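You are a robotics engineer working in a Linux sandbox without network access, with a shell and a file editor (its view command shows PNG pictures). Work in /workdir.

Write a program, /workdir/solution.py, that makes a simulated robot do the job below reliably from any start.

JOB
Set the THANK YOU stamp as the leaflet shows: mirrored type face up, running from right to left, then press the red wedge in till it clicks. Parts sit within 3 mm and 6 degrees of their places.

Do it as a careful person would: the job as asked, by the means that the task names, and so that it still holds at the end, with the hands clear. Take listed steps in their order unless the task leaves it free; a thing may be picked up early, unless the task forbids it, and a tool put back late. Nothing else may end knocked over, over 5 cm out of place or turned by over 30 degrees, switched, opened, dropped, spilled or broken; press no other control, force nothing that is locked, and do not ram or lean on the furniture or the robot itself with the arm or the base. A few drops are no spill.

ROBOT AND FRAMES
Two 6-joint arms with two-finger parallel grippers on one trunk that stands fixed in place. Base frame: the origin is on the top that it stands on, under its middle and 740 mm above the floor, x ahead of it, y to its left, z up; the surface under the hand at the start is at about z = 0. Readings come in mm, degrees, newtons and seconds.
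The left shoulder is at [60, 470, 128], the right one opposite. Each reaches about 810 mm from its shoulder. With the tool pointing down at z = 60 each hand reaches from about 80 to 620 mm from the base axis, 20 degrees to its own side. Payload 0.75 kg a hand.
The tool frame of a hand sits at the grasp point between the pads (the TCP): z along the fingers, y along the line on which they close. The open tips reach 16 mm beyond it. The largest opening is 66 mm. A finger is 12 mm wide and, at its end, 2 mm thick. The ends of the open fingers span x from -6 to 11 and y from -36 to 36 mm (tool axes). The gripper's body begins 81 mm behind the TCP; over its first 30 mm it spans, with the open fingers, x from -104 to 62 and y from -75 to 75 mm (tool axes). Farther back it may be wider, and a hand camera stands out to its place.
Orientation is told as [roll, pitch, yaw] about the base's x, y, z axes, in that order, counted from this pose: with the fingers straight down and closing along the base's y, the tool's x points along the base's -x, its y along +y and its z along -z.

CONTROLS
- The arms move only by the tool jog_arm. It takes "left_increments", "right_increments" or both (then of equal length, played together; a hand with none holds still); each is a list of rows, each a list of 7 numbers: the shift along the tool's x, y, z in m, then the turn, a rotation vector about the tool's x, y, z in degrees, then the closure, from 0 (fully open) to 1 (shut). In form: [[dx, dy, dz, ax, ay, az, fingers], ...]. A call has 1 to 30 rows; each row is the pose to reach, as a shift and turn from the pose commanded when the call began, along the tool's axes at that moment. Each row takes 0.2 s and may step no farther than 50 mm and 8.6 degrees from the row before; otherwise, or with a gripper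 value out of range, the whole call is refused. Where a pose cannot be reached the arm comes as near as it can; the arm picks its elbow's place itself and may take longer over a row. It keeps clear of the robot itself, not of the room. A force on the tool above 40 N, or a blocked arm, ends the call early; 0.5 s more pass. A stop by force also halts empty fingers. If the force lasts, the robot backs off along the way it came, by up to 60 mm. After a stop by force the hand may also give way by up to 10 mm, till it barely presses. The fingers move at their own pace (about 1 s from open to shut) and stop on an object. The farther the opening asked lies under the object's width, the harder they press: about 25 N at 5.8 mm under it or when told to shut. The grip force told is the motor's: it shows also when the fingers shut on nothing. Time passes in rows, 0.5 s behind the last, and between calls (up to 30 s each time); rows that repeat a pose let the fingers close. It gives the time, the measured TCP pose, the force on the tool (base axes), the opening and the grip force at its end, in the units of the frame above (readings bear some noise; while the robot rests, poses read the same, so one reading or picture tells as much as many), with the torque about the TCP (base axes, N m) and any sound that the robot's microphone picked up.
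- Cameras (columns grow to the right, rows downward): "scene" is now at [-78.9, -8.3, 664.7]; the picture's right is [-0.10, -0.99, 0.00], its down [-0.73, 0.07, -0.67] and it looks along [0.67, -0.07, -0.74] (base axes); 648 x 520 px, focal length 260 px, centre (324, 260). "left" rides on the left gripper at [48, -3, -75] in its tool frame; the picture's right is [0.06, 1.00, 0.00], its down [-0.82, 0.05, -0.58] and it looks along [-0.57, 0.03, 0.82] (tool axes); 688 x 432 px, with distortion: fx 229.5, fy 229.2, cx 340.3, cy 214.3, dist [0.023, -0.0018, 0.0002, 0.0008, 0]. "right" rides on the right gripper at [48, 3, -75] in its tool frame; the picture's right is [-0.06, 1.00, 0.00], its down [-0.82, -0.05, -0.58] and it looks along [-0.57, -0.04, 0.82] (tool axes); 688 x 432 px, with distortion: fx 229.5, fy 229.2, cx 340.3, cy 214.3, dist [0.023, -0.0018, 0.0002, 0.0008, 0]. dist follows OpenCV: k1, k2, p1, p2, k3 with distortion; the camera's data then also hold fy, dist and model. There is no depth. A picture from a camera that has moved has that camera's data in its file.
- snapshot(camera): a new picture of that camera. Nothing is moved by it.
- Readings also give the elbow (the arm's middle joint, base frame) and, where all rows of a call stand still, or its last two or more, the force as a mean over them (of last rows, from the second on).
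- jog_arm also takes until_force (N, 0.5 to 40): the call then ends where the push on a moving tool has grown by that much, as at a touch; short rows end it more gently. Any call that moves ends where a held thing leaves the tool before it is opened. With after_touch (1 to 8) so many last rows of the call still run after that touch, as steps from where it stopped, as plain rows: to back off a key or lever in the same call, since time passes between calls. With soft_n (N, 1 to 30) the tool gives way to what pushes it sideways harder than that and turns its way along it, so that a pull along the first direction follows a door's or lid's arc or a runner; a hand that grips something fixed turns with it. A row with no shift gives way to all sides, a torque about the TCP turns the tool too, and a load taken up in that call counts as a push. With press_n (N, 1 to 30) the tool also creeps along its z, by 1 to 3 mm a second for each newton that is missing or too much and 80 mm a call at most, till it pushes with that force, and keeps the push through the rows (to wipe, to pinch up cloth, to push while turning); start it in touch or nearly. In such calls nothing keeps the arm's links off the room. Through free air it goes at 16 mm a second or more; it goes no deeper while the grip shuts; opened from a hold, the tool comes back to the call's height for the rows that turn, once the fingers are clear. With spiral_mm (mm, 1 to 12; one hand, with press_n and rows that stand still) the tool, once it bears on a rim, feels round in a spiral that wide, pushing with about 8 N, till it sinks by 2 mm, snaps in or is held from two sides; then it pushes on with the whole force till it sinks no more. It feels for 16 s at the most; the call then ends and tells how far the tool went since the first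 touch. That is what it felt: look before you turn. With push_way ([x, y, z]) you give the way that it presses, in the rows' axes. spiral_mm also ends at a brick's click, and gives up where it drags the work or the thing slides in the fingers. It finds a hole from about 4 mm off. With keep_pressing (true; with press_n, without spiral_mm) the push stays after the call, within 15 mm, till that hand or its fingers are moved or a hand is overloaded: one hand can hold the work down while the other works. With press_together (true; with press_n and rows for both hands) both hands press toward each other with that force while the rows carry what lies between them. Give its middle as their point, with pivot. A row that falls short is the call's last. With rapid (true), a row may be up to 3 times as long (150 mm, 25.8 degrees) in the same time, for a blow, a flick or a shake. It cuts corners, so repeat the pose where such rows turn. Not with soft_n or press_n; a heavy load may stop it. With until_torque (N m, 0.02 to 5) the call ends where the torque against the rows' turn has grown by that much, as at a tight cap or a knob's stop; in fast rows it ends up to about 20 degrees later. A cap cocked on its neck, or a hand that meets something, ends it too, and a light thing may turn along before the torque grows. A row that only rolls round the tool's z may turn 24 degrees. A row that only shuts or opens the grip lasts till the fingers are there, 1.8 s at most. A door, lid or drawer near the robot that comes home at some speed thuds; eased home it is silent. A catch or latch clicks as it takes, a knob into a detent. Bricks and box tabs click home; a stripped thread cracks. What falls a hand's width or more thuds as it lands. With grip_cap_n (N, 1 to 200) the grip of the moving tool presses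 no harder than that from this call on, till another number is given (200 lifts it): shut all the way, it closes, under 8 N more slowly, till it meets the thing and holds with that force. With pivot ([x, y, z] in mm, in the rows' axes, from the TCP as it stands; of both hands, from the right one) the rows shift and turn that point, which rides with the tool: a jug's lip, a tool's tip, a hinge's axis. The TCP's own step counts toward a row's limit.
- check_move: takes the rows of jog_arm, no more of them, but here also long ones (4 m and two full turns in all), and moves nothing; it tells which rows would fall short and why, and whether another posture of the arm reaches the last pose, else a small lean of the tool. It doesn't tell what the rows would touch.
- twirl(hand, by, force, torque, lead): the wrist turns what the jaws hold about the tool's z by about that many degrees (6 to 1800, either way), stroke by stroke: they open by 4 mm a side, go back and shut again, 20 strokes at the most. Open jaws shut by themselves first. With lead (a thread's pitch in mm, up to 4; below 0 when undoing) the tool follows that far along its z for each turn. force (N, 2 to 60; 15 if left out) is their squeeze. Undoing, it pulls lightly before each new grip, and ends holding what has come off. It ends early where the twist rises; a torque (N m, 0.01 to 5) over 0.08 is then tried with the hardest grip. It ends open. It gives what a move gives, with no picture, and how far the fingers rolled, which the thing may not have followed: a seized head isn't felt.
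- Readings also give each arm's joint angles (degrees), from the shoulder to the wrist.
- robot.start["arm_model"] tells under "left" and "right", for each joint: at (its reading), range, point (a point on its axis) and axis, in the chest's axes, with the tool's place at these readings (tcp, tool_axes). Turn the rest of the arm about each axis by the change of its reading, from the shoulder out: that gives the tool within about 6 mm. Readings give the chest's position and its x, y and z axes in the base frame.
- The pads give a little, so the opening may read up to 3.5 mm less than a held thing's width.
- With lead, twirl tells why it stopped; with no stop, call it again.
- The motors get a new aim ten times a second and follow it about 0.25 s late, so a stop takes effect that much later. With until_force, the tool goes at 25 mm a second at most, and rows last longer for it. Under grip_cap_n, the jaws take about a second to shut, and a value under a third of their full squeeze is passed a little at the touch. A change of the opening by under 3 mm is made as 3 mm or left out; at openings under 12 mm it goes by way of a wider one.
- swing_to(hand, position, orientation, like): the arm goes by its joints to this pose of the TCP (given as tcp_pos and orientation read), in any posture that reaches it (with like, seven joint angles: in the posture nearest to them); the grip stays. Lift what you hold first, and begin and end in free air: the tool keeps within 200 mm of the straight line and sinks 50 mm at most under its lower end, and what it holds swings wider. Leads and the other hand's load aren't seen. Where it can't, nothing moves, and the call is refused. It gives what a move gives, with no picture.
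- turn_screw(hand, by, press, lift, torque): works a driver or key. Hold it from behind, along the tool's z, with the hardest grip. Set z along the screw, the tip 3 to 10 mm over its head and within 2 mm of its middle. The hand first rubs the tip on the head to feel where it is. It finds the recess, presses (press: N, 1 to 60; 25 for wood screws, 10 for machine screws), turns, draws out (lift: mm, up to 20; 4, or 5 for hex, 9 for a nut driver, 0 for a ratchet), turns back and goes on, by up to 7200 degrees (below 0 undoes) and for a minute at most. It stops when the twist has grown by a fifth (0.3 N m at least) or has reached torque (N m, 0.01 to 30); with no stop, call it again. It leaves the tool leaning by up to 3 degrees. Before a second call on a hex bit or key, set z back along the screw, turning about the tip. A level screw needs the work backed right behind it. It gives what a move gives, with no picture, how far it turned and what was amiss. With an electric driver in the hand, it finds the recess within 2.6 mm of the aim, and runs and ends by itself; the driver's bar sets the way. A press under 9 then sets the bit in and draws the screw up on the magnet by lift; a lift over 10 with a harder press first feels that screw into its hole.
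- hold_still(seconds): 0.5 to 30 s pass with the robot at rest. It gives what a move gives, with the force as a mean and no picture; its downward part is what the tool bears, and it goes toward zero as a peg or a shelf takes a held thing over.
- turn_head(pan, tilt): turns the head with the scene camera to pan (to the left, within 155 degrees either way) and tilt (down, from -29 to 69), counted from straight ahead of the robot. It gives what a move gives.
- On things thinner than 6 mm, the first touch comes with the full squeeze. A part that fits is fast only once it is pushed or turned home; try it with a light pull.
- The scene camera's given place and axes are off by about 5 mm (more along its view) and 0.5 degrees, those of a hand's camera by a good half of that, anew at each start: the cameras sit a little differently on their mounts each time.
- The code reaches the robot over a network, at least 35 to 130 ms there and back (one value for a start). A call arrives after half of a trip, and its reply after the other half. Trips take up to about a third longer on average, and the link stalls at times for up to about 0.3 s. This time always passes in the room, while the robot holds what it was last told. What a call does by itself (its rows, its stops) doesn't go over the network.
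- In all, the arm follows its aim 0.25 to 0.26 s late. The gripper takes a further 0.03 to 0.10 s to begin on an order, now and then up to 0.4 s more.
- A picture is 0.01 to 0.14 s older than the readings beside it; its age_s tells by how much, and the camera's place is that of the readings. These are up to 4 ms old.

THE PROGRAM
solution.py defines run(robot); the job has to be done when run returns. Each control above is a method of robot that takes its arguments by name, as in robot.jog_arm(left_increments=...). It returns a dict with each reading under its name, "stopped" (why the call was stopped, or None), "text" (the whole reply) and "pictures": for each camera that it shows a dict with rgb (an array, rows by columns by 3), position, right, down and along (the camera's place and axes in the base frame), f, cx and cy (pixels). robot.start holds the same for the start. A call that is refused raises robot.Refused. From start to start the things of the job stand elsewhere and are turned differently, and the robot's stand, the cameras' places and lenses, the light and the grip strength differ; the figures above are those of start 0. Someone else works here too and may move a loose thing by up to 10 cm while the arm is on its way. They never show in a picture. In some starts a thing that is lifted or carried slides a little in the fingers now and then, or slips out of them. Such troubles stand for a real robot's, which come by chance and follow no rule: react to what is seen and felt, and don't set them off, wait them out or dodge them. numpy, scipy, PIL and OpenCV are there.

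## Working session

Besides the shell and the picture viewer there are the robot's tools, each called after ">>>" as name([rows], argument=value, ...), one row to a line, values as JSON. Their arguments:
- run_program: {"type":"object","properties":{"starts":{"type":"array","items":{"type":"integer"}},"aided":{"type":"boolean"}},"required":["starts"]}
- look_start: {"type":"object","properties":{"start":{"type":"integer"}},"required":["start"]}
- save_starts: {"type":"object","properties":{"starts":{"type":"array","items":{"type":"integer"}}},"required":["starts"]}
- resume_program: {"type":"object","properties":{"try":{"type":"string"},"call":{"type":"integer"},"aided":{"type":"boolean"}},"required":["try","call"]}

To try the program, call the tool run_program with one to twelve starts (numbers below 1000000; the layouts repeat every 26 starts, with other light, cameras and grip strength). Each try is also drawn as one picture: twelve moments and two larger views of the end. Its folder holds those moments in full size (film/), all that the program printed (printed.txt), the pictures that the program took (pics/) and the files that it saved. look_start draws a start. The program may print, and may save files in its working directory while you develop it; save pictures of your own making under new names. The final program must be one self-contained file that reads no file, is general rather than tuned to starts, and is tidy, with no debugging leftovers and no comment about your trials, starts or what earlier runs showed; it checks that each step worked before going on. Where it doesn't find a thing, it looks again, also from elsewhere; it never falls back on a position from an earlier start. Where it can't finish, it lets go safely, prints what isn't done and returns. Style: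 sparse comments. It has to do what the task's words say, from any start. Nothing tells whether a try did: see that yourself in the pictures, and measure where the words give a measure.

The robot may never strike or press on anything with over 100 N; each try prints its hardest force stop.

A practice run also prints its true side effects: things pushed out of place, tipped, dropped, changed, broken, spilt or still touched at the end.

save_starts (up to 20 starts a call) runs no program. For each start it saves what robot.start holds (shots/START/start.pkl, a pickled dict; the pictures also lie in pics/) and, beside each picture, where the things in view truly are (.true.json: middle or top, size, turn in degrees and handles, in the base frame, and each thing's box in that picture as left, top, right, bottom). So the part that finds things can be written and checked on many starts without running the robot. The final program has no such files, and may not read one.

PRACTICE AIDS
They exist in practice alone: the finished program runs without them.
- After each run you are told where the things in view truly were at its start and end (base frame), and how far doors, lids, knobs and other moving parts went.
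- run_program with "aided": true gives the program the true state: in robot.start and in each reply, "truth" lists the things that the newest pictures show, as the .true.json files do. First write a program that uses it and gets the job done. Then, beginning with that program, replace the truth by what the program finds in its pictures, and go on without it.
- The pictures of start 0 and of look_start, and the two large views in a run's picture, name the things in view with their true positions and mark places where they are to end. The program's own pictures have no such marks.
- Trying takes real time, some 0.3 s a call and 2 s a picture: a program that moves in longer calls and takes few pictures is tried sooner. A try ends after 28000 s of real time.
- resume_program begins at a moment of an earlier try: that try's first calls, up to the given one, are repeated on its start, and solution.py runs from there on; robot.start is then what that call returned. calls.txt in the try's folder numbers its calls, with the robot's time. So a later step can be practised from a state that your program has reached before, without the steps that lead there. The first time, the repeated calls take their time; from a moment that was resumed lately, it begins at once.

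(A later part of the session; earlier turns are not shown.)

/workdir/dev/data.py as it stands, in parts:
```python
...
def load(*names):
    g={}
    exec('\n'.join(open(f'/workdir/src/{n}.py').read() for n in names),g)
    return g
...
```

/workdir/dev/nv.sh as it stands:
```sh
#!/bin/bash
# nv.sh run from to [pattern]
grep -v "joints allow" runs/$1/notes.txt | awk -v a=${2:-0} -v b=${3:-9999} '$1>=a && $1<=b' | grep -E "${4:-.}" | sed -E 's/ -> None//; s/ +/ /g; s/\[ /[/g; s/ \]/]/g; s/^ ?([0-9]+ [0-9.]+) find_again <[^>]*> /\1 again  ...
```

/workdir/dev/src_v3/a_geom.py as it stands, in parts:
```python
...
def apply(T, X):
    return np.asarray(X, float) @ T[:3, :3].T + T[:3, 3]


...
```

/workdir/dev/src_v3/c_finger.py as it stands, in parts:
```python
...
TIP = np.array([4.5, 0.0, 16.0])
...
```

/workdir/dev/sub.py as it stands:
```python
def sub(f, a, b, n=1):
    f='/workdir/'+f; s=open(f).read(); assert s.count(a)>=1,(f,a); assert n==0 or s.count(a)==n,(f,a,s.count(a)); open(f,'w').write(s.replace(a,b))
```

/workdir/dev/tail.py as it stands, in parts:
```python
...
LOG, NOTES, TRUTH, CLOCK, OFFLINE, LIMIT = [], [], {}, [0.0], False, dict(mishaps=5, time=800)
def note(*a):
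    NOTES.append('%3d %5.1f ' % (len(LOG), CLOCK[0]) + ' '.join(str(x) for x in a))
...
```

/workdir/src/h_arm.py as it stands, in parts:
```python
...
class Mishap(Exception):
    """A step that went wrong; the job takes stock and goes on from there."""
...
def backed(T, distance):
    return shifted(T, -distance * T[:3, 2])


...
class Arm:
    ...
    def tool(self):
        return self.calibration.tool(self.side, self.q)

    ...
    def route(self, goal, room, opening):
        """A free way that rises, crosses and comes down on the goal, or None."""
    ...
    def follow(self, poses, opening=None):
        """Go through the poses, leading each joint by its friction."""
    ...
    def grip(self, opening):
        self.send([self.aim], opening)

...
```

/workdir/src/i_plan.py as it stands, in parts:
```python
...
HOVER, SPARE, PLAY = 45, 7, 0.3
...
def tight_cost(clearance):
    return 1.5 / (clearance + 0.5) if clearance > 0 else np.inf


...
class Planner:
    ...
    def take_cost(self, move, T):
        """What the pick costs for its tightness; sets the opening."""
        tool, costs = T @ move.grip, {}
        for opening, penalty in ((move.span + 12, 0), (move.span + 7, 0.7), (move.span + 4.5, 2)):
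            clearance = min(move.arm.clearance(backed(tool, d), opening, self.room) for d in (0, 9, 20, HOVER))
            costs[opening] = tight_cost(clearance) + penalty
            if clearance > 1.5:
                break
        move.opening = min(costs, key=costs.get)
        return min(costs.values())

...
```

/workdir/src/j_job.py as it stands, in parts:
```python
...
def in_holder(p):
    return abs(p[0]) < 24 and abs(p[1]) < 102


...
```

```bash
cd /workdir; W=200 dev/nv.sh 024_start24 0 999 ' L |<L|take|MISHAP|survey' | head -70; ls runs/024_start24; cat runs/024_start24/printed.txt | tail
```

```text
 4 4.0 > survey T
 14 23.6 examine [51.8 -213.6 20.5] -> <L [55.2 -213.2 20.5] yaw-87 tilt0 flat m0.81 q0.52 n1 | err [0.2 -0.2 0.] yaw-87 tilt0> 
 38 76.1 > take <T [74. 160. 20.5] yaw-150 tilt0 flat m0.96 q0.71 n1 | err [0. -0. 0.] yaw-149 tilt0> <left ('T', 'left', 0, 63) cost4.1 open36 FINAL [0. -84.5 32.5] az-90 lean0> 131
45 86.0 took True 
 57 100.8 > survey H
 59 105.0 > take <H [47.2 -323.2 12.5] yaw63 tilt0 flat m0.88 q0.56 n1 | err [0.2 -0.2 -0.] yaw-118 tilt0> <right ('H', 'right', 0, 31) cost3.2 open36 FINAL [0. -66.7 32.5] az-90 lean0> 131
61 108.8 took False 
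 61 108.8 > survey H
 65 115.5 > take <H [6.5 -358.2 12.5] yaw64 tilt0 flat m0.97 q0.64 n1 | err [-0.5 -0.2 0.] yaw-116 tilt0> <right ('H', 'right', 1, 32) cost0.5 open36 FINAL [0. -66.7 32.5] az90 lean0> 131
72 123.6 took True 
 82 135.5 > survey A
 84 139.1 > take <A [2.1 -248.1 20.5] yaw87 tilt0 flat m0.95 q0.70 n1 | err [0.1 -0.1 0.] yaw87 tilt0> <right ('A', 'right', 0, 32) cost1.6 open36 FINAL [0. -47.4 32.5] az-90 lean0> 131
91 149.9 took True 
105 170.3 > survey N
107 174.1 > take <N [-107.6 248.3 10.] yaw171 tilt88 m0.90 q0.65 n3 | err [0.4 0.3 0.5] yaw155 tilt90> <left ('N', 'left', 0, 56) cost38.6 open36 aside [-54. 45. 17.3] az150 lean90> 131
116 188.7 took True 
123 197.3 > take <N [-55.1 44.4 17.3] yaw0 tilt90 flat m0.00 q0.61 n1 | err [-0.1 0.4 -0.2] yaw152 tilt90> <left ('N', 'left', 0, 28) cost13.6 open36 aside [66. -90. 20.5] az-90 lean0> 131
132 213.3 took True 
139 224.9 > take <N [65.7 -90.6 20.5] yaw-90 tilt0 flat m0.71 q0.47 n1 | err [-0.3 0.4 0.] yaw90 tilt0> <right ('N', 'right', 0, 0) cost0.9 open36 FINAL [0. -28.6 32.5] az-90 lean0> 131
147 239.6 took True 
160 255.1 > survey K
162 259.6 > take <K [78.1 -322. 8.3] yaw-167 tilt90 flat m0.87 q0.60 n2 | err [0.1 0. -0.2] yaw63 tilt90> <right ('K', 'right', 0, 60) cost14.4 open36 aside [-54. -90. 20.5] az-30 lean0> 131
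170 271.7 took True 
177 283.2 > take <K [-53.8 -90.4 20.5] yaw-30 tilt0 flat m0.91 q0.69 n1 | err [0.2 -0.4 0.] yaw-30 tilt0> <right ('K', 'right', 0, 0) cost1.7 open36 FINAL [0. -10.3 32.5] az-90 lean0> 131
186 298.0 took True 
199 314.2 > survey heart
201 318.7 > take <heart [35.5 317.2 12.5] yaw-113 tilt0 flat m0.98 q0.44 n1 | err [0.5 0.2 -0.] yaw-113 tilt0> <left ('heart', 'left', 0, 32) cost1.1 open36 FINAL [0. 9.5 32.5] az-90 lean0> 131
209 330.2 took True 
225 351.2 > survey Y
227 355.4 > take <Y [137.6 224.5 12.5] yaw-98 tilt0 flat m0.97 q0.61 n1 | err [-0.4 0.5 -0.] yaw-98 tilt0> <left ('Y', 'left', 0, 32) cost1.1 open36 FINAL [0. 28.8 32.5] az-90 lean0> 131
237 370.5 took True 
247 382.0 > survey O
249 386.2 > take <O [105.1 343. 12.5] yaw68 tilt0 flat m0.96 q0.66 n1 | err [0.1 0. 0.] yaw-109 tilt0> <left ('O', 'left', 1, 32) cost0.8 open36 FINAL [0. 47.6 32.5] az90 lean0> 131
256 396.2 took True 
267 409.4 > survey U
269 413.5 > take <U [56.7 -143.6 20.5] yaw-90 tilt0 flat m0.84 q0.53 n1 | err [-0.3 -0.6 -0.] yaw-91 tilt0> <right ('U', 'right', 0, 33) cost5.2 open36 FINAL [0. 67.9 32.5] az-90 lean0> 131
276 422.6 took True 
286 433.8 > survey wedge
288 437.9 > take <wedge [15.8 -205.9 15.] yaw89 tilt90 flat m0.00 q0.51 n2 | err [-0.2 0.1 0.] yaw151 tilt90> <right ('wedge', 'right', 0, 37) cost16.3 open36 aside [-54. 45. 18.5] az-150 lean0> 131
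297 451.1 took True 
304 461.9 > take <wedge [-54.3 44.9 18.5] yaw-151 tilt0 flat m0.00 q0.63 n1 | err [-0.3 -0.1 -0.] yaw-150 tilt0> <left ('wedge', 'left', 0, 32) cost1.4 open36 FINAL [0. 84.7 30.5] az-90 lean0> 131
314 479.4 took True 
calls.txt
film
film.png
log.pkl
notes.txt
pics
printed.txt
solution.py
The type is set and the wedge has clicked in.
calls 337 sim 512 real 649 cpu 35 mishaps []
```

```bash
cd /workdir; ls runs/024_start24/pics | grep scene | grep png | tr '\n' ' '; W=220 dev/nv.sh 024_start24 286 304; python - <<'E'
import pickle
d=pickle.load(open('runs/024_start24/log.pkl','rb'))
last=None
for i,(n,kw,r) in enumerate(d['log']):
    if r=='refused': continue
    for t in r.get('truth') or []:
        if t['name'].endswith(' L') or ' L ' in t['name'] or t['name'].startswith('L'):
            k=(tuple(t['centre']),t['yaw'])
            if k!=last: print(i+1,n,t['name'],k); last=k
E
```

```text
000_scene.png 005_scene.png 074_scene.png 079_scene.png 103_scene.png 130_scene.png 191_scene.png 233_scene.png 261_scene.png 284_scene.png 305_scene.png 325_scene.png 286 433.8 again view[-2. 0. 155.] -> <U [-0.2 67.4 32.5] yaw-89 tilt0 flat m0.88 q0.71 n1 | err [-0.2 0.4 -0.] yaw-90 tilt0> 
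286 433.8 > survey wedge
288 437.9 plan [15.8 -205.9 15.] az89 lean90 False -> <right ('wedge', 'right', 0, 37) cost16.3 open36 aside [-54. 45. 18.5] az-150 lean0> 
288 437.9 > take <wedge [15.8 -205.9 15.] yaw89 tilt90 flat m0.00 q0.51 n2 | err [-0.2 0.1 0.] yaw151 tilt90> <right ('wedge', 'right', 0, 37) cost16.3 open36 aside [-54. 45. 18.5] az-150 lean0> 131
289 443.1 travel [53.1 -226.5 58.5] az151 lean40 36.0 miss [2.3 0.1 -0.1]  F[1.1, 0.8, 3.3] 
290 443.1 again view[65. -229. 148.] -> <wedge [15.7 -205.9 15.] yaw32 tilt90 flat m0.00 q0.55 n3 | err [-0.3 0.1 0.] yaw151 tilt90> 
291 443.1 reaches -> True 
295 448.7 lower [37.3 -217.8 37.] az151 lean40 1.2 miss [0.7 0.4 -0.6]  F[-1.1, -0.7, 2.9] 
296 450.1 go [27.7 -212.5 24.] az151 lean40 8 miss [0.5 0.3 1.2]  F[1.5, 0.0, 2.8] 
297 451.1 grip 0 22.9 
297 451.1 took True 
297 451.1 > set_aside right [-54. 45. 18.5] az-150 lean0
298 456.9 travel [-62.9 39.9 52.5] az-150 lean50 miss [-0.1 -1.9 -1.4]  F[0.2, 1.7, 2.7] 
299 456.9 see_load True [-0.1 -0.1 -0.2 -0.1 -3.3 0.1] err [0. -0.4 0.1]
300 458.1 lower [-62.2 40.5 39.9] az-150 lean47 3 miss [-1.4 0.2 0.2]  F[-0.4, -6.5, 1.7] 
301 459.5 go [-62.2 40.5 31.7] az-150 lean47 5 miss [0.2 -0. 1.3]  F[-1.0, 1.4, 3.8] 
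302 460.5 grip 30.9 30.9 
303 461.9 go [-61.6 40.3 73.4] az-150 lean47 miss [0.7 0.2 2.]  F[0.1, 1.6, -4.8] 
304 461.9 again view[-139. -1. 91.] -> <wedge [-54.3 44.9 18.5] yaw-151 tilt0 flat m0.00 q0.63 n1 | err [-0.3 -0.1 -0.] yaw-150 tilt0> 
304 461.9 plan [-54.3 44.9 18.5] az-151 lean0 False -> <left ('wedge', 'left', 0, 32) cost1.4 open36 FINAL [0. 84.7 30.5] az-90 lean0> 
304 461.9 > take <wedge [-54.3 44.9 18.5] yaw-151 tilt0 flat m0.00 q0.63 n1 | err [-0.3 -0.1 -0.] yaw-150 tilt0> <left ('wedge', 'left', 0, 32) cost1.4 open36 FINAL [0. 84.7 30.5] az-90 lean0> 131
```

```bash
cd /workdir; python - <<'E'
import pickle
d=pickle.load(open('runs/024_start24/log.pkl','rb'))
last={}
for i,(n,kw,r) in enumerate(d['log']):
    if r=='refused': continue
    for t in r.get('truth') or []:
        k=(tuple(t['centre']),t['yaw'])
        if k!=last.get(t['name']) and 'L' in t['name']: print(i+1,n,t['name'],k)
        last[t['name']]=k
print(last.keys())
E
```

```text
dict_keys(['letter t block', 'letter h block', 'letter a block', 'letter n block', 'letter k block', 'heart block', 'letter y block', 'letter o block', 'letter u block', 'locking wedge', 'letter l block', 'letter e block', 'stamp holder', 'type board', 'leaflet'])
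```

```bash
cd /workdir; python - <<'E'
import pickle
d=pickle.load(open('runs/024_start24/log.pkl','rb'))
last={}
for i,(n,kw,r) in enumerate(d['log']):
    if r=='refused': continue
    for t in r.get('truth') or []:
        k=(tuple(t['centre']),t['yaw'])
        if k!=last.get(t['name']) and t['name'] in('letter l block','letter e block','type board'): print(i+1,n,t['name'],k)
        last[t['name']]=k
E
```

```text
1 swing_to letter l block ((357.0, -206.0, 20.0), -87.0)
1 swing_to letter e block ((277.0, 220.0, 20.0), -95.0)
1 swing_to type board ((317.0, 7.0, 8.0), -90.0)
297 jog_arm letter l block ((357.0, -210.0, 20.0), -87.0)
298 jog_arm letter l block ((356.0, -210.0, 20.0), -86.0)
331 jog_arm letter l block ((357.0, -210.0, 20.0), -86.0)
```

```bash
cd /workdir; cp -r src dev/src_v4; python - <<'E'
import sys; sys.path.insert(0,'dev')
from sub import sub
sub('src/i_plan.py','''        tool, costs = T @ move.grip, {}
        for opening, penalty in ((move.span + 12, 0), (move.span + 7, 0.7), (move.span + 4.5, 2)):
            clearance = min(move.arm.clearance(backed(tool, d), opening, self.room) for d in (0, 9, 20, HOVER))
            costs[opening] = tight_cost(clearance) + penalty
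            if clearance > 1.5:
                break
''','''        tool, costs = T @ move.grip, {}
        shut = move.arm.clearance(tool, move.span, self.room)
        for opening, penalty in ((move.span + 12, 0), (move.span + 7, 0.7), (move.span + 4.5, 2)):
            clearance = min(move.arm.clearance(backed(tool, d), opening, self.room) for d in (0, 9, 20, HOVER))
            costs[opening] = tight_cost(min(clearance, shut)) + penalty
            if clearance > min(1.5, shut):
                break
''')
E
cat > dev/x_drop.py <<'E'

# ---- development only: let go of the load now and then, to exercise the recovery ----
import random
LIMIT.update(mishaps=14, time=1500)
DROP = dict(rng=None, left=4, p=0.35)
_follow = Arm.follow
_travel = Arm.travel
def travel(self, goal, room, opening=None):
    if DROP['rng'] is None:
        DROP['rng'] = random.Random(int(abs(self.robot.start['left_tcp_pos'][0]) * 1000 + self.robot.start['pictures']['scene']['position'][0] * 1000))
    rng = DROP['rng']
    if self.load and DROP['left'] and not DROP.get('recovering') and rng.random() < DROP['p']:
        way = self.route(goal, room, self.width)
        if way:
            DROP['left'] -= 1
            near = [i for i, T in enumerate(way) if in_holder(apply(T, TIP))]
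            k = rng.choice(near) if near and rng.random() < 0.7 else rng.randrange(2, len(way))
            self.follow(way[:k + 1])
            note('DROP', self.load[0].name, apply(self.tool(), TIP).round(0))
            self.grip(self.width + 8); self.grip(0)
            raise Mishap('dropped')
    return _travel(self, goal, room, opening)
Arm.travel = travel
E
./build.sh dev/x_drop.py; cat dev/mock.py | head -60
```

```text
1867 solution.py
import glob,sys,time,types,pickle
exec(''.join(open(f).read() for f in sorted(glob.glob('/workdir/src/*.py'))))
from truth import truth,short
np.set_printoptions(precision=1,suppress=True,linewidth=170)
def nm(name):
    n=short(name); return n.upper() if len(n)==1 else n
class Mock:
    def __init__(s):
        s.cmd={k:parking(k) for k in SIDES}; s.w={k:66 for k in SIDES}; s.start=s.reply(); s.rows=0
    def reply(s):
        r=dict(stopped=None,text='')
        for k in SIDES:
            c=Chain(k); q=c.inverse(s.cmd[k]); T=c.forward(q+c.friction(q)[0])
            r[k+'_tcp_pos']=T[:3,3]; r[k+'_orientation']=Rotation.from_matrix(T[:3,:3]@DOWN).as_euler('xyz',degrees=True); r[k+'_gripper_width']=s.w[k]; r[k+'_wrist_force']=[0,0,0]
        return r
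def fake(name,T):
    p=Part.__new__(Part); p.name=name; p.shape=SHAPES[name]; p.T=T; return p
def setup(s,rng):
    tr={nm(k):t for k,t in truth(s).items()}; h=tr['holder']; H=pose(turn_z(rad(h['yaw']+90)),[*h['centre'][:2],0])
    job=Job(Mock()); job.calibration.place_board(H); L=tr['leaflet']
    job.leaflet=leaflet_solids(inv(H)@pose(turn_z(rad(L['yaw']+90)),[*L['centre'][:2],0])@pose(p=(-96.5,0,0)))
    for n,t in tr.items():
        if n in SHAPES:
            c=apply(inv(H),[*t['centre'][:2],np.mean(t['foot_top_z'])]); R=turn_z(rad(t['yaw']-h['yaw']-90))
            if t['tilt']>80: R=turn_z(rng.random()*6.3)@STANCES[rng.choice([1,4])]
            elif t['tilt']:
                d=c[:2]-np.clip(c[:2],[-74,-294],[104,294]); d=d/norm(d) if norm(d) else np.array([1.,0])
                R=rot(np.cross(EZ,[*d,0])*rad(t['tilt']))@R
            job.remember(fake(n,pose(R,c)))
    return job
def put(arm,T): arm.q=arm.joints(T)
if __name__=='__main__':
  for s in map(int,sys.argv[1:]):
    job=setup(s,np.random.default_rng(s)); out=[]; t0=time.time(); worst=0
    for n in ROW:
        txt=n+':'
        for k in range(4):
            p=job.named(n); t=time.time()
            for guard in GUARDS:
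                m=Planner(job.arms,p.shape,job.room(p,guard),[]).plan(p.T,guard<130)
                if m: break
                txt+='g'
            worst=max(worst,time.time()-t)
            if m is None: txt+='NONE'; break
            a=m.arm; lean=lambda T:round(math.degrees(math.acos(min(1,-T[2,2]))))
            txt+='%s%.0f'%(a.side[0],m.cost)+(str(m.key[4:])+'L%d'%lean(p.T@m.grip) if m.key[4:] else '')
            a.q=a.chain.inverse(parking(a.side)); r1=a.route(backed(p.T@m.grip,HOVER),job.room(),m.opening); put(a,p.T@m.grip); a.load=p.shape,inv(m.grip); job.forget(p)
            r2=a.route(shifted(m.target,(32 if m.final else 20)*EZ)@m.grip,job.room(),m.span); a.load=None; put(a,shifted(m.target@m.grip,42*EZ)); job.remember(fake(n,m.target))
            r3=a.route(job.calibration.tool(a.side,a.chain.inverse(parking(a.side))),job.room(),66)
            if not (r1 and r2 and r3): txt+='NOWAY%d%d%d'%(bool(r1),bool(r2),bool(r3))
            if m.final: break
        job.remember(fake(n,slot(n))); out+=[txt]*(k>0 or 'g' in txt[len(n):] or 'NO' in txt[len(n):])
    print(s,' '.join(out),'%.0fs max %.1f'%(time.time()-t0,worst),flush=True)
```

>>> run_program(starts=[0,1,2,3,4,6,7,8,9,10,11,12], aided=true)

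```text
start 0: the program ran to its end; ended at 719 s after 441 calls; force stops 0; side effects: none; picture: runs/025_start0/film.png
truly, at the start (base frame, mm): letter t block middle [264.0, 289.0, 12.0], turned 19.0 degrees; letter h block middle [351.0, -359.0, 16.0], turned -151.0 degrees; letter a block middle [242.0, -234.0, 20.0], turned -10.0 degrees; letter n block middle [431.0, 142.0, 12.0], turned -61.0 degrees; letter k block middle [256.0, -374.0, 9.0], turned -40.0 degrees; heart block middle [445.0, 196.0, 12.0], turned 73.0 degrees; letter y block middle [259.0, 122.0, 20.0], turned -50.0 degrees; letter o block middle [343.0, 291.0, 12.0], turned 140.0 degrees; letter u block middle [294.0, -270.0, 20.0], turned 86.0 degrees; locking wedge middle [206.0, -279.0, 7.0], turned 173.0 degrees; stamp holder middle [302.0, -43.0, 19.0], turned -90.0 degrees; type board middle [317.0, -43.0, 8.0], turned -90.0 degrees; letter e block middle [277.0, 170.0, 20.0], turned -95.0 degrees; letter l block middle [357.0, -256.0, 20.0], turned -87.0 degrees; leaflet middle [571.0, -59.0, 133.0], turned -88.0 degrees
truly, at the end (base frame, mm): letter t block middle [302.0, -127.0, 32.0], turned -90.0 degrees; letter h block middle [302.0, -109.0, 32.0], turned -90.0 degrees; letter a block middle [301.0, -90.0, 32.0], turned -90.0 degrees; letter n block middle [302.0, -72.0, 32.0], turned -90.0 degrees; letter k block middle [301.0, -53.0, 32.0], turned -90.0 degrees; heart block middle [302.0, -34.0, 32.0], turned -90.0 degrees; letter y block middle [302.0, -14.0, 32.0], turned -90.0 degrees; letter o block middle [301.0, 4.0, 32.0], turned 90.0 degrees; letter u block middle [301.0, 24.0, 32.0], turned -90.0 degrees; locking wedge middle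 [301.0, 42.0, 31.0], turned -90.0 degrees; letter l block middle [357.0, -256.0, 20.0], turned -87.0 degrees; letter e block middle [277.0, 170.0, 20.0], turned -95.0 degrees; stamp holder middle [301.0, -43.0, 19.0], turned -90.0 degrees; type board middle [317.0, -43.0, 8.0], turned -90.0 degrees
The type is set and the wedge has clicked in.
calls 441 sim 719 real 1500 cpu 51 mishaps [' 43 set_aside dropped', ' 60 set_in_row dropped', '160 set_in_row dropped', '236 set_aside dropped']

start 1: the program ran to its end; ended at 743 s after 465 calls; force stops 0; side effects: type heart is still touched; picture: runs/025_start1/film.png
truly, at the start (base frame, mm): letter t block middle [241.0, 272.0, 16.0], turned 165.0 degrees; letter h block middle [190.0, -310.0, 20.0], turned 19.0 degrees; letter a block middle [217.0, -196.0, 20.0], turned -180.0 degrees; letter n block middle [207.0, 163.0, 20.0], turned 32.0 degrees; letter k block middle [241.0, -370.0, 12.0], turned -107.0 degrees; heart block middle [282.0, 242.0, 12.0], turned -65.0 degrees; letter y block middle [291.0, 122.0, 12.0], turned 162.0 degrees; letter o block middle [155.0, 299.0, 12.0], turned -82.0 degrees; letter u block middle [142.0, -254.0, 20.0], turned 125.0 degrees; locking wedge middle [102.0, -262.0, 15.0], turned 144.0 degrees; leaflet middle [426.0, -9.0, 133.0], turned -92.0 degrees; stamp holder middle [152.0, -43.0, 19.0], turned -90.0 degrees; type board middle [167.0, -43.0, 8.0], turned -90.0 degrees; letter e block middle [127.0, 170.0, 20.0], turned -95.0 degrees; letter l block middle [207.0, -256.0, 20.0], turned -87.0 degrees
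truly, at the end (base frame, mm): letter t block middle [152.0, -126.0, 33.0], turned -91.0 degrees; letter h block middle [153.0, -108.0, 34.0], turned 89.0 degrees; letter a block middle [153.0, -89.0, 35.0], turned -91.0 degrees; letter n block middle [153.0, -70.0, 35.0], turned 89.0 degrees; letter k block middle [153.0, -52.0, 36.0], turned -91.0 degrees; heart block middle [151.0, -30.0, 63.0], turned -90.0 degrees; letter y block middle [291.0, 122.0, 12.0], turned 162.0 degrees; letter o block middle [155.0, 299.0, 12.0], turned -82.0 degrees; letter u block middle [142.0, -254.0, 20.0], turned 125.0 degrees; locking wedge middle [102.0, -262.0, 15.0], turned 144.0 degrees; stamp holder middle [153.0, -41.0, 23.0], turned -91.0 degrees; type board middle [167.0, -43.0, 8.0], turned -90.0 degrees; letter e block middle [127.0, 170.0, 20.0], turned -95.0 degrees; letter l block middle [207.0, -256.0, 20.0], turned -87.0 degrees; leaflet middle [426.0, -9.0, 133.0], turned -92.0 degrees
CK[0] > LIMIT['time']: raise TimeoutError('dev limit')
                                                                                         ^^^^^^^^^^^^^^^^^^^^^^^^^^^^^^^
TimeoutError: dev limit

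calls 465 sim 743 real 1718 cpu 53 mishaps ['125 set_in_row dropped', '143 set_aside dropped', '217 set_in_row dropped', '236 set_in_row dropped', "265 set_in_row the part or the holder doesn't s", "285 set_in_row the part or the holder doesn't s", "305 set_in_row the part or the holder doesn't s", "325 set_in_row the part or the holder doesn't s"]

start 2: the program ran to its end; ended at 972 s after 530 calls; force stops 0; side effects: none; picture: runs/025_start2/film.png
truly, at the start (base frame, mm): letter t block middle [289.0, 215.0, 20.0], turned -11.0 degrees; letter h block middle [257.0, -273.0, 12.0], turned 180.0 degrees; letter a block middle [163.0, -265.0, 12.0], turned -38.0 degrees; letter n block middle [386.0, 240.0, 12.0], turned -42.0 degrees; letter k block middle [294.0, -209.0, 20.0], turned -36.0 degrees; heart block middle [364.0, 392.0, 12.0], turned -99.0 degrees; letter y block middle [212.0, 382.0, 12.0], turned -7.0 degrees; letter o block middle [156.0, 288.0, 16.0], turned 82.0 degrees; letter u block middle [300.0, -268.0, 12.0], turned -167.0 degrees; locking wedge middle [161.0, -142.0, 7.0], turned -175.0 degrees; letter l block middle [307.0, -156.0, 20.0], turned -87.0 degrees; stamp holder middle [252.0, 57.0, 19.0], turned -90.0 degrees; type board middle [267.0, 57.0, 8.0], turned -90.0 degrees; letter e block middle [227.0, 270.0, 20.0], turned -95.0 degrees; leaflet middle [530.0, 95.0, 133.0], turned -95.0 degrees
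truly, at the end (base frame, mm): letter t block middle [253.0, -28.0, 32.0], turned -90.0 degrees; letter h block middle [253.0, -10.0, 32.0], turned -90.0 degrees; letter a block middle [252.0, 9.0, 32.0], turned -90.0 degrees; letter n block middle [253.0, 28.0, 32.0], turned -90.0 degrees; letter k block middle [252.0, 46.0, 32.0], turned -90.0 degrees; heart block middle [253.0, 66.0, 32.0], turned -90.0 degrees; letter y block middle [253.0, 85.0, 32.0], turned -90.0 degrees; letter o block middle [253.0, 104.0, 32.0], turned -90.0 degrees; letter u block middle [253.0, 124.0, 32.0], turned -90.0 degrees; locking wedge middle [252.0, 141.0, 31.0], turned 90.0 degrees; letter e block middle [227.0, 270.0, 20.0], turned -95.0 degrees; letter l block middle [307.0, -156.0, 20.0], turned -87.0 degrees; stamp holder middle [252.0, 57.0, 19.0], turned -90.0 degrees; type board middle [267.0, 57.0, 8.0], turned -90.0 degrees; leaflet middle [530.0, 95.0, 133.0], turned -95.0 degrees
The type is set and the wedge has clicked in.
calls 530 sim 972 real 1976 cpu 96 mishaps [' 47 set_in_row dropped', ' 66 set_aside dropped', ' 67 recover stopped in row 3 (right hand): the ', '102 set_in_row dropped', '119 set_in_row dropped']

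start 3: the program ran to its end; ended at 807 s after 491 calls; force stops 0; side effects: none; picture: runs/025_start3/film.png
truly, at the start (base frame, mm): letter t block middle [155.0, 356.0, 12.0], turned -118.0 degrees; letter h block middle [231.0, -241.0, 20.0], turned -114.0 degrees; letter a block middle [48.0, -277.0, 9.0], turned -69.0 degrees; letter n block middle [293.0, 312.0, 12.0], turned 150.0 degrees; letter k block middle [48.0, -234.0, 9.0], turned 36.0 degrees; heart block middle [57.0, 204.0, 16.0], turned 172.0 degrees; letter y block middle [218.0, 280.0, 20.0], turned -139.0 degrees; letter o block middle [278.0, 216.0, 12.0], turned 152.0 degrees; letter u block middle [189.0, -248.0, 20.0], turned 54.0 degrees; locking wedge middle [166.0, -183.0, 15.0], turned 12.0 degrees; leaflet middle [430.0, 127.0, 133.0], turned -87.0 degrees; letter l block middle [207.0, -206.0, 20.0], turned -87.0 degrees; stamp holder middle [152.0, 7.0, 19.0], turned -90.0 degrees; type board middle [167.0, 7.0, 8.0], turned -90.0 degrees; letter e block middle [127.0, 220.0, 20.0], turned -95.0 degrees
truly, at the end (base frame, mm): letter t block middle [152.0, -78.0, 32.0], turned -90.0 degrees; letter h block middle [152.0, -60.0, 32.0], turned 90.0 degrees; letter a block middle [152.0, -41.0, 32.0], turned -90.0 degrees; letter n block middle [153.0, -22.0, 32.0], turned 90.0 degrees; letter k block middle [152.0, -4.0, 32.0], turned -90.0 degrees; heart block middle [153.0, 16.0, 32.0], turned -90.0 degrees; letter y block middle [152.0, 35.0, 32.0], turned -90.0 degrees; letter o block middle [153.0, 54.0, 32.0], turned -90.0 degrees; letter u block middle [152.0, 73.0, 32.0], turned -90.0 degrees; locking wedge middle [152.0, 91.0, 31.0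], turned -90.0 degrees; letter l block middle [207.0, -206.0, 20.0], turned -87.0 degrees; letter e block middle [127.0, 220.0, 20.0], turned -95.0 degrees; leaflet middle [430.0, 127.0, 133.0], turned -87.0 degrees
The type is set and the wedge has clicked in.
calls 491 sim 807 real 1707 cpu 60 mishaps [' 66 set_in_row dropped', '103 set_in_row dropped', '140 set_aside dropped', '178 set_aside dropped']

start 4: the program ran to its end; ended at 447 s after 210 calls; force stops 0; side effects: none; picture: runs/025_start4/film.png
truly, at the start (base frame, mm): letter t block middle [232.0, 229.0, 20.0], turned -178.0 degrees; letter h block middle [190.0, -105.0, 20.0], turned 111.0 degrees; letter a block middle [150.0, -112.0, 20.0], turned -17.0 degrees; letter n block middle [174.0, 389.0, 12.0], turned 126.0 degrees; letter k block middle [215.0, -195.0, 20.0], turned -27.0 degrees; heart block middle [335.0, 214.0, 12.0], turned -61.0 degrees; letter y block middle [324.0, 312.0, 16.0], turned -49.0 degrees; letter o block middle [289.0, 400.0, 12.0], turned -120.0 degrees; letter u block middle [146.0, -209.0, 20.0], turned -134.0 degrees; locking wedge middle [199.0, -268.0, 7.0], turned -110.0 degrees; leaflet middle [470.0, 2.0, 133.0], turned -90.0 degrees; letter l block middle [257.0, -156.0, 20.0], turned -87.0 degrees; stamp holder middle [202.0, 57.0, 19.0], turned -90.0 degrees; type board middle [217.0, 57.0, 8.0], turned -90.0 degrees; letter e block middle [177.0, 270.0, 20.0], turned -95.0 degrees
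truly, at the end (base frame, mm): letter t block middle [202.0, -28.0, 32.0], turned -90.0 degrees; letter h block middle [201.0, -5.0, 36.0], turned 91.0 degrees; letter a block middle [150.0, -113.0, 20.0], turned -17.0 degrees; letter n block middle [174.0, 389.0, 12.0], turned 126.0 degrees; letter k block middle [200.0, -137.0, 20.0], turned -32.0 degrees; heart block middle [335.0, 214.0, 12.0], turned -61.0 degrees; letter y block middle [324.0, 312.0, 16.0], turned -49.0 degrees; letter o block middle [289.0, 400.0, 12.0], turned -120.0 degrees; letter u block middle [146.0, -209.0, 20.0], turned -134.0 degrees; locking wedge middle [199.0, -268.0, 7.0], turned -110.0 degrees; letter e block middle [177.0, 270.0, 20.0], turned -95.0 degrees; letter l block middle [257.0, -156.0, 20.0], turned -87.0 degrees; stamp holder middle [202.0, 56.0, 19.0], turned -90.0 degrees; type board middle [217.0, 57.0, 8.0], turned -90.0 degrees
Not done: the H wasn't found; not seen in place: H, A, N, K, heart, Y, O, U, wedge; the wedge hasn't clicked
calls 210 sim 447 real 1048 cpu 44 mishaps [' 70 set_in_row dropped', ' 89 set_in_row dropped']

start 6: the program ran to its end; ended at 559 s after 352 calls; force stops 0; side effects: none; picture: runs/025_start6/film.png
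truly, at the start (base frame, mm): letter t block middle [191.0, 213.0, 20.0], turned -71.0 degrees; letter h block middle [207.0, -304.0, 20.0], turned -96.0 degrees; letter a block middle [203.0, -372.0, 12.0], turned 107.0 degrees; letter n block middle [150.0, 223.0, 20.0], turned -161.0 degrees; letter k block middle [257.0, -368.0, 12.0], turned 35.0 degrees; heart block middle [215.0, 274.0, 16.0], turned -24.0 degrees; letter y block middle [274.0, 270.0, 12.0], turned 148.0 degrees; letter o block middle [161.0, 301.0, 12.0], turned 170.0 degrees; letter u block middle [207.0, -208.0, 20.0], turned -85.0 degrees; locking wedge middle [58.0, -275.0, 7.0], turned -152.0 degrees; leaflet middle [429.0, -136.0, 133.0], turned -91.0 degrees; stamp holder middle [152.0, -43.0, 19.0], turned -90.0 degrees; type board middle [167.0, -43.0, 8.0], turned -90.0 degrees; letter e block middle [127.0, 170.0, 20.0], turned -95.0 degrees; letter l block middle [207.0, -256.0, 20.0], turned -87.0 degrees
truly, at the end (base frame, mm): letter t block middle [152.0, -128.0, 32.0], turned -90.0 degrees; letter h block middle [152.0, -110.0, 32.0], turned -90.0 degrees; letter a block middle [152.0, -91.0, 32.0], turned -90.0 degrees; letter n block middle [152.0, -72.0, 32.0], turned -90.0 degrees; letter k block middle [152.0, -54.0, 32.0], turned -90.0 degrees; heart block middle [152.0, -34.0, 32.0], turned -90.0 degrees; letter y block middle [152.0, -15.0, 32.0], turned -90.0 degrees; letter o block middle [152.0, 3.0, 32.0], turned 90.0 degrees; letter u block middle [152.0, 23.0, 32.0], turned -90.0 degrees; locking wedge middle [152.0, 41.0, 31.0], turned -90.0 degrees; letter l block middle [208.0, -264.0, 20.0], turned -71.0 degrees; letter e block middle [127.0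, 170.0, 20.0], turned -95.0 degrees; leaflet middle [429.0, -136.0, 133.0], turned -91.0 degrees; stamp holder middle [152.0, -44.0, 19.0], turned -90.0 degrees; type board middle [167.0, -43.0, 8.0], turned -90.0 degrees
The type is set and the wedge has clicked in.
calls 352 sim 559 real 1278 cpu 36 mishaps [' 61 set_in_row dropped', ' 98 set_aside dropped', '139 set_aside dropped']

start 7: the program ran to its end; ended at 651 s after 425 calls; force stops 0; side effects: none; picture: runs/025_start7/film.png
truly, at the start (base frame, mm): letter t block middle [322.0, 298.0, 12.0], turned 22.0 degrees; letter h block middle [307.0, -304.0, 20.0], turned -96.0 degrees; letter a block middle [201.0, -266.0, 20.0], turned -97.0 degrees; letter n block middle [253.0, 270.0, 12.0], turned -94.0 degrees; letter k block middle [202.0, -357.0, 12.0], turned -106.0 degrees; heart block middle [259.0, 217.0, 20.0], turned -77.0 degrees; letter y block middle [390.0, 247.0, 12.0], turned 115.0 degrees; letter o block middle [157.0, 185.0, 12.0], turned 91.0 degrees; letter u block middle [292.0, -221.0, 20.0], turned -161.0 degrees; locking wedge middle [212.0, -197.0, 15.0], turned 62.0 degrees; leaflet middle [477.0, -21.0, 133.0], turned -89.0 degrees; stamp holder middle [252.0, -43.0, 19.0], turned -90.0 degrees; type board middle [267.0, -43.0, 8.0], turned -90.0 degrees; letter l block middle [307.0, -256.0, 20.0], turned -87.0 degrees; letter e block middle [227.0, 170.0, 20.0], turned -95.0 degrees
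truly, at the end (base frame, mm): letter t block middle [251.0, -128.0, 32.0], turned -90.0 degrees; letter h block middle [251.0, -111.0, 32.0], turned 90.0 degrees; letter a block middle [251.0, -92.0, 32.0], turned -90.0 degrees; letter n block middle [252.0, -73.0, 32.0], turned -90.0 degrees; letter k block middle [252.0, -55.0, 32.0], turned -90.0 degrees; heart block middle [252.0, -35.0, 32.0], turned -90.0 degrees; letter y block middle [252.0, -16.0, 32.0], turned -90.0 degrees; letter o block middle [252.0, 3.0, 32.0], turned 90.0 degrees; letter u block middle [252.0, 23.0, 32.0], turned -90.0 degrees; locking wedge middle [252.0, 40.0, 31.0], turned -90.0 degrees; letter l block middle [307.0, -257.0, 20.0], turned -87.0 degrees; letter e block middle [227.0, 169.0, 20.0], turned -95.0 degrees; stamp holder middle [252.0, -44.0, 19.0], turned -90.0 degrees; type board middle [267.0, -44.0, 8.0], turned -90.0 degrees
The type is set and the wedge has clicked in.
calls 425 sim 651 real 1434 cpu 40 mishaps [' 61 set_in_row dropped', ' 79 set_in_row dropped', '134 set_in_row dropped', '152 set_aside dropped', "279 set_in_row the part doesn't go in"]

start 8: the program ran to its end; ended at 597 s after 378 calls; force stops 0; side effects: none; picture: runs/025_start8/film.png
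truly, at the start (base frame, mm): letter t block middle [263.0, 337.0, 12.0], turned -48.0 degrees; letter h block middle [105.0, -249.0, 20.0], turned -101.0 degrees; letter a block middle [213.0, -319.0, 12.0], turned -104.0 degrees; letter n block middle [122.0, 186.0, 20.0], turned 87.0 degrees; letter k block middle [99.0, -139.0, 20.0], turned -74.0 degrees; heart block middle [159.0, 267.0, 20.0], turned 168.0 degrees; letter y block middle [192.0, 346.0, 12.0], turned -48.0 degrees; letter o block middle [297.0, 268.0, 12.0], turned 83.0 degrees; letter u block middle [165.0, -190.0, 20.0], turned 3.0 degrees; locking wedge middle [168.0, -265.0, 15.0], turned 135.0 degrees; leaflet middle [427.0, 15.0, 133.0], turned -80.0 degrees; letter l block middle [207.0, -206.0, 20.0], turned -87.0 degrees; letter e block middle [127.0, 220.0, 20.0], turned -95.0 degrees; stamp holder middle [152.0, 7.0, 19.0], turned -90.0 degrees; type board middle [167.0, 7.0, 8.0], turned -90.0 degrees
truly, at the end (base frame, mm): letter t block middle [151.0, -78.0, 32.0], turned -90.0 degrees; letter h block middle [151.0, -60.0, 32.0], turned -90.0 degrees; letter a block middle [152.0, -41.0, 32.0], turned -90.0 degrees; letter n block middle [152.0, -22.0, 32.0], turned 90.0 degrees; letter k block middle [152.0, -4.0, 32.0], turned -90.0 degrees; heart block middle [152.0, 15.0, 32.0], turned -90.0 degrees; letter y block middle [152.0, 35.0, 32.0], turned -90.0 degrees; letter o block middle [151.0, 53.0, 32.0], turned 90.0 degrees; letter u block middle [151.0, 73.0, 32.0], turned -90.0 degrees; locking wedge middle [152.0, 91.0, 31.0], turned -90.0 degrees; letter l block middle [207.0, -206.0, 20.0], turned -87.0 degrees; letter e block middle [127.0, 220.0, 20.0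], turned -95.0 degrees; leaflet middle [427.0, 15.0, 133.0], turned -80.0 degrees; stamp holder middle [152.0, 6.0, 19.0], turned -90.0 degrees
The type is set and the wedge has clicked in.
calls 378 sim 597 real 1463 cpu 38 mishaps [' 91 set_in_row dropped', '152 set_in_row dropped', '167 set_in_row dropped', '230 set_in_row dropped']

start 9: the program ran to its end; ended at 506 s after 219 calls; force stops 0; side effects: none; picture: runs/025_start9/film.png
truly, at the start (base frame, mm): letter t block middle [148.0, 277.0, 20.0], turned 161.0 degrees; letter h block middle [247.0, -319.0, 12.0], turned -170.0 degrees; letter a block middle [200.0, -139.0, 20.0], turned 104.0 degrees; letter n block middle [174.0, 167.0, 20.0], turned -77.0 degrees; letter k block middle [47.0, -160.0, 9.0], turned -152.0 degrees; heart block middle [289.0, 197.0, 12.0], turned 90.0 degrees; letter y block middle [209.0, 271.0, 20.0], turned 45.0 degrees; letter o block middle [185.0, 341.0, 12.0], turned 28.0 degrees; letter u block middle [88.0, -321.0, 12.0], turned -13.0 degrees; locking wedge middle [159.0, -221.0, 15.0], turned -95.0 degrees; leaflet middle [411.0, -50.0, 133.0], turned -89.0 degrees; letter l block middle [207.0, -206.0, 20.0], turned -87.0 degrees; stamp holder middle [152.0, 7.0, 19.0], turned -90.0 degrees; type board middle [167.0, 7.0, 8.0], turned -90.0 degrees; letter e block middle [127.0, 220.0, 20.0], turned -95.0 degrees
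truly, at the end (base frame, mm): letter t block middle [48.0, 49.0, 12.0], turned -158.0 degrees; letter h block middle [247.0, -319.0, 12.0], turned -170.0 degrees; letter a block middle [200.0, -139.0, 20.0], turned 104.0 degrees; letter n block middle [174.0, 167.0, 20.0], turned -77.0 degrees; letter k block middle [47.0, -160.0, 9.0], turned -152.0 degrees; heart block middle [289.0, 197.0, 12.0], turned 90.0 degrees; letter y block middle [209.0, 271.0, 20.0], turned 45.0 degrees; letter o block middle [185.0, 341.0, 12.0], turned 28.0 degrees; letter u block middle [88.0, -321.0, 12.0], turned -13.0 degrees; locking wedge middle [159.0, -221.0, 15.0], turned -95.0 degrees; letter l block middle [207.0, -206.0, 20.0], turned -87.0 degrees; letter e block middle [127.0, 220.0, 20.0], turned -95.0 degrees; leaflet middle [411.0, -50.0, 133.0], turned -89.0 degrees; stamp holder middle [152.0, 7.0, 19.0], turned -90.0 degrees; type board middle [167.0, 7.0, 8.0], turned -90.0 degrees
Not done: the T wasn't found; not seen in place: T, H, A, N, K, heart, Y, O, U, wedge; the wedge hasn't clicked
calls 219 sim 506 real 1161 cpu 161 mishaps [' 51 set_in_row dropped', ' 72 set_aside dropped', ' 94 set_aside dropped']

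start 10: the program ran to its end; ended at 580 s after 352 calls; force stops 0; side effects: none; picture: runs/025_start10/film.png
truly, at the start (base frame, mm): letter t block middle [289.0, 209.0, 20.0], turned 27.0 degrees; letter h block middle [277.0, -157.0, 20.0], turned 72.0 degrees; letter a block middle [299.0, -315.0, 9.0], turned 102.0 degrees; letter n block middle [296.0, 355.0, 12.0], turned 168.0 degrees; letter k block middle [214.0, -154.0, 20.0], turned 173.0 degrees; heart block middle [242.0, 351.0, 12.0], turned -114.0 degrees; letter y block middle [209.0, 258.0, 20.0], turned 137.0 degrees; letter o block middle [327.0, 307.0, 12.0], turned 85.0 degrees; letter u block middle [168.0, -167.0, 20.0], turned -177.0 degrees; locking wedge middle [197.0, -220.0, 15.0], turned -73.0 degrees; leaflet middle [473.0, -95.0, 133.0], turned -97.0 degrees; letter l block middle [257.0, -206.0, 20.0], turned -87.0 degrees; stamp holder middle [202.0, 7.0, 19.0], turned -90.0 degrees; letter e block middle [177.0, 220.0, 20.0], turned -95.0 degrees; type board middle [217.0, 7.0, 8.0], turned -90.0 degrees
truly, at the end (base frame, mm): letter t block middle [202.0, -78.0, 32.0], turned -90.0 degrees; letter h block middle [202.0, -60.0, 32.0], turned 90.0 degrees; letter a block middle [202.0, -41.0, 32.0], turned -90.0 degrees; letter n block middle [202.0, -22.0, 32.0], turned 90.0 degrees; letter k block middle [202.0, -4.0, 32.0], turned -90.0 degrees; heart block middle [202.0, 16.0, 32.0], turned -90.0 degrees; letter y block middle [202.0, 35.0, 32.0], turned -90.0 degrees; letter o block middle [202.0, 54.0, 32.0], turned 90.0 degrees; letter u block middle [202.0, 74.0, 32.0], turned -90.0 degrees; locking wedge middle [202.0, 91.0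, 31.0], turned -90.0 degrees; letter e block middle [177.0, 220.0, 20.0], turned -95.0 degrees; letter l block middle [257.0, -206.0, 20.0], turned -87.0 degrees; leaflet middle [473.0, -95.0, 133.0], turned -97.0 degrees; stamp holder middle [202.0, 7.0, 19.0], turned -90.0 degrees; type board middle [217.0, 7.0, 8.0], turned -90.0 degrees
The type is set and the wedge has clicked in.
calls 352 sim 580 real 1307 cpu 36 mishaps ['139 set_in_row dropped', '160 set_aside dropped', '178 set_aside dropped', '213 set_in_row dropped']

start 11: the program ran to its end; ended at 463 s after 221 calls; force stops 0; side effects: none; picture: runs/025_start11/film.png
truly, at the start (base frame, mm): letter t block middle [388.0, 214.0, 12.0], turned 81.0 degrees; letter h block middle [291.0, -271.0, 12.0], turned -173.0 degrees; letter a block middle [251.0, -190.0, 20.0], turned 113.0 degrees; letter n block middle [264.0, 229.0, 20.0], turned -31.0 degrees; letter k block middle [201.0, -188.0, 20.0], turned -16.0 degrees; heart block middle [213.0, 386.0, 11.0], turned 88.0 degrees; letter y block middle [308.0, 394.0, 12.0], turned 59.0 degrees; letter o block middle [258.0, 400.0, 12.0], turned -156.0 degrees; letter u block middle [163.0, -272.0, 12.0], turned 33.0 degrees; locking wedge middle [112.0, -125.0, 7.0], turned 36.0 degrees; stamp holder middle [252.0, 57.0, 19.0], turned -90.0 degrees; type board middle [267.0, 57.0, 8.0], turned -90.0 degrees; leaflet middle [522.0, 99.0, 133.0], turned -89.0 degrees; letter e block middle [227.0, 270.0, 20.0], turned -95.0 degrees; letter l block middle [307.0, -156.0, 20.0], turned -87.0 degrees
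truly, at the end (base frame, mm): letter t block middle [251.0, -28.0, 32.0], turned -90.0 degrees; letter h block middle [250.0, -1.0, 36.0], turned -91.0 degrees; letter a block middle [251.0, -190.0, 20.0], turned 113.0 degrees; letter n block middle [264.0, 229.0, 20.0], turned -31.0 degrees; letter k block middle [201.0, -188.0, 20.0], turned -16.0 degrees; heart block middle [213.0, 386.0, 11.0], turned 88.0 degrees; letter y block middle [308.0, 394.0, 12.0], turned 59.0 degrees; letter o block middle [258.0, 400.0, 12.0], turned -156.0 degrees; letter u block middle [163.0, -272.0, 12.0], turned 33.0 degrees; locking wedge middle [112.0, -125.0, 7.0], turned 36.0 degrees; letter e block middle [227.0, 270.0, 20.0], turned -95.0 degrees; letter l block middle [307.0, -156.0, 20.0], turned -87.0 degrees; stamp holder middle [251.0, 57.0, 19.0], turned -90.0 degrees; type board middle [267.0, 57.0, 8.0], turned -90.0 degrees; leaflet middle [522.0, 99.0, 133.0], turned -89.0 degrees
Not done: the H wasn't found; not seen in place: H, A, N, K, heart, Y, O, U, wedge; the wedge hasn't clicked
calls 221 sim 463 real 1073 cpu 48 mishaps [' 48 set_in_row dropped', ' 89 set_in_row dropped', '108 set_in_row dropped']

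start 12: the program ran to its end; ended at 637 s after 397 calls; force stops 0; side effects: none; picture: runs/025_start12/film.png
truly, at the start (base frame, mm): letter t block middle [443.0, 114.0, 12.0], turned 118.0 degrees; letter h block middle [298.0, -358.0, 12.0], turned -167.0 degrees; letter a block middle [251.0, -252.0, 20.0], turned -75.0 degrees; letter n block middle [386.0, 302.0, 12.0], turned 148.0 degrees; letter k block middle [197.0, -316.0, 12.0], turned -179.0 degrees; heart block middle [442.0, 233.0, 12.0], turned 74.0 degrees; letter y block middle [323.0, 300.0, 12.0], turned -77.0 degrees; letter o block middle [295.0, 221.0, 20.0], turned -32.0 degrees; letter u block middle [381.0, -372.0, 12.0], turned -39.0 degrees; locking wedge middle [313.0, -310.0, 15.0], turned -20.0 degrees; letter l block middle [357.0, -256.0, 20.0], turned -87.0 degrees; stamp holder middle [302.0, -43.0, 19.0], turned -90.0 degrees; leaflet middle [530.0, -154.0, 133.0], turned -91.0 degrees; type board middle [317.0, -43.0, 8.0], turned -90.0 degrees; letter e block middle [277.0, 170.0, 20.0], turned -95.0 degrees
truly, at the end (base frame, mm): letter t block middle [302.0, -128.0, 32.0], turned -90.0 degrees; letter h block middle [301.0, -110.0, 32.0], turned -90.0 degrees; letter a block middle [302.0, -91.0, 32.0], turned -90.0 degrees; letter n block middle [302.0, -72.0, 32.0], turned 90.0 degrees; letter k block middle [302.0, -54.0, 32.0], turned -90.0 degrees; heart block middle [302.0, -35.0, 32.0], turned -90.0 degrees; letter y block middle [302.0, -15.0, 32.0], turned -90.0 degrees; letter o block middle [302.0, 4.0, 32.0], turned -90.0 degrees; letter u block middle [302.0, 24.0, 32.0], turned -90.0 degrees; locking wedge middle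 [302.0, 41.0, 31.0], turned -90.0 degrees; letter l block middle [357.0, -256.0, 20.0], turned -87.0 degrees; letter e block middle [277.0, 170.0, 20.0], turned -95.0 degrees; leaflet middle [530.0, -154.0, 133.0], turned -91.0 degrees; stamp holder middle [302.0, -44.0, 19.0], turned -90.0 degrees; type board middle [317.0, -43.0, 8.0], turned -90.0 degrees
The type is set and the wedge has clicked in.
calls 397 sim 637 real 1393 cpu 34 mishaps ['105 set_in_row dropped', '227 set_in_row dropped', '246 set_aside dropped']
```

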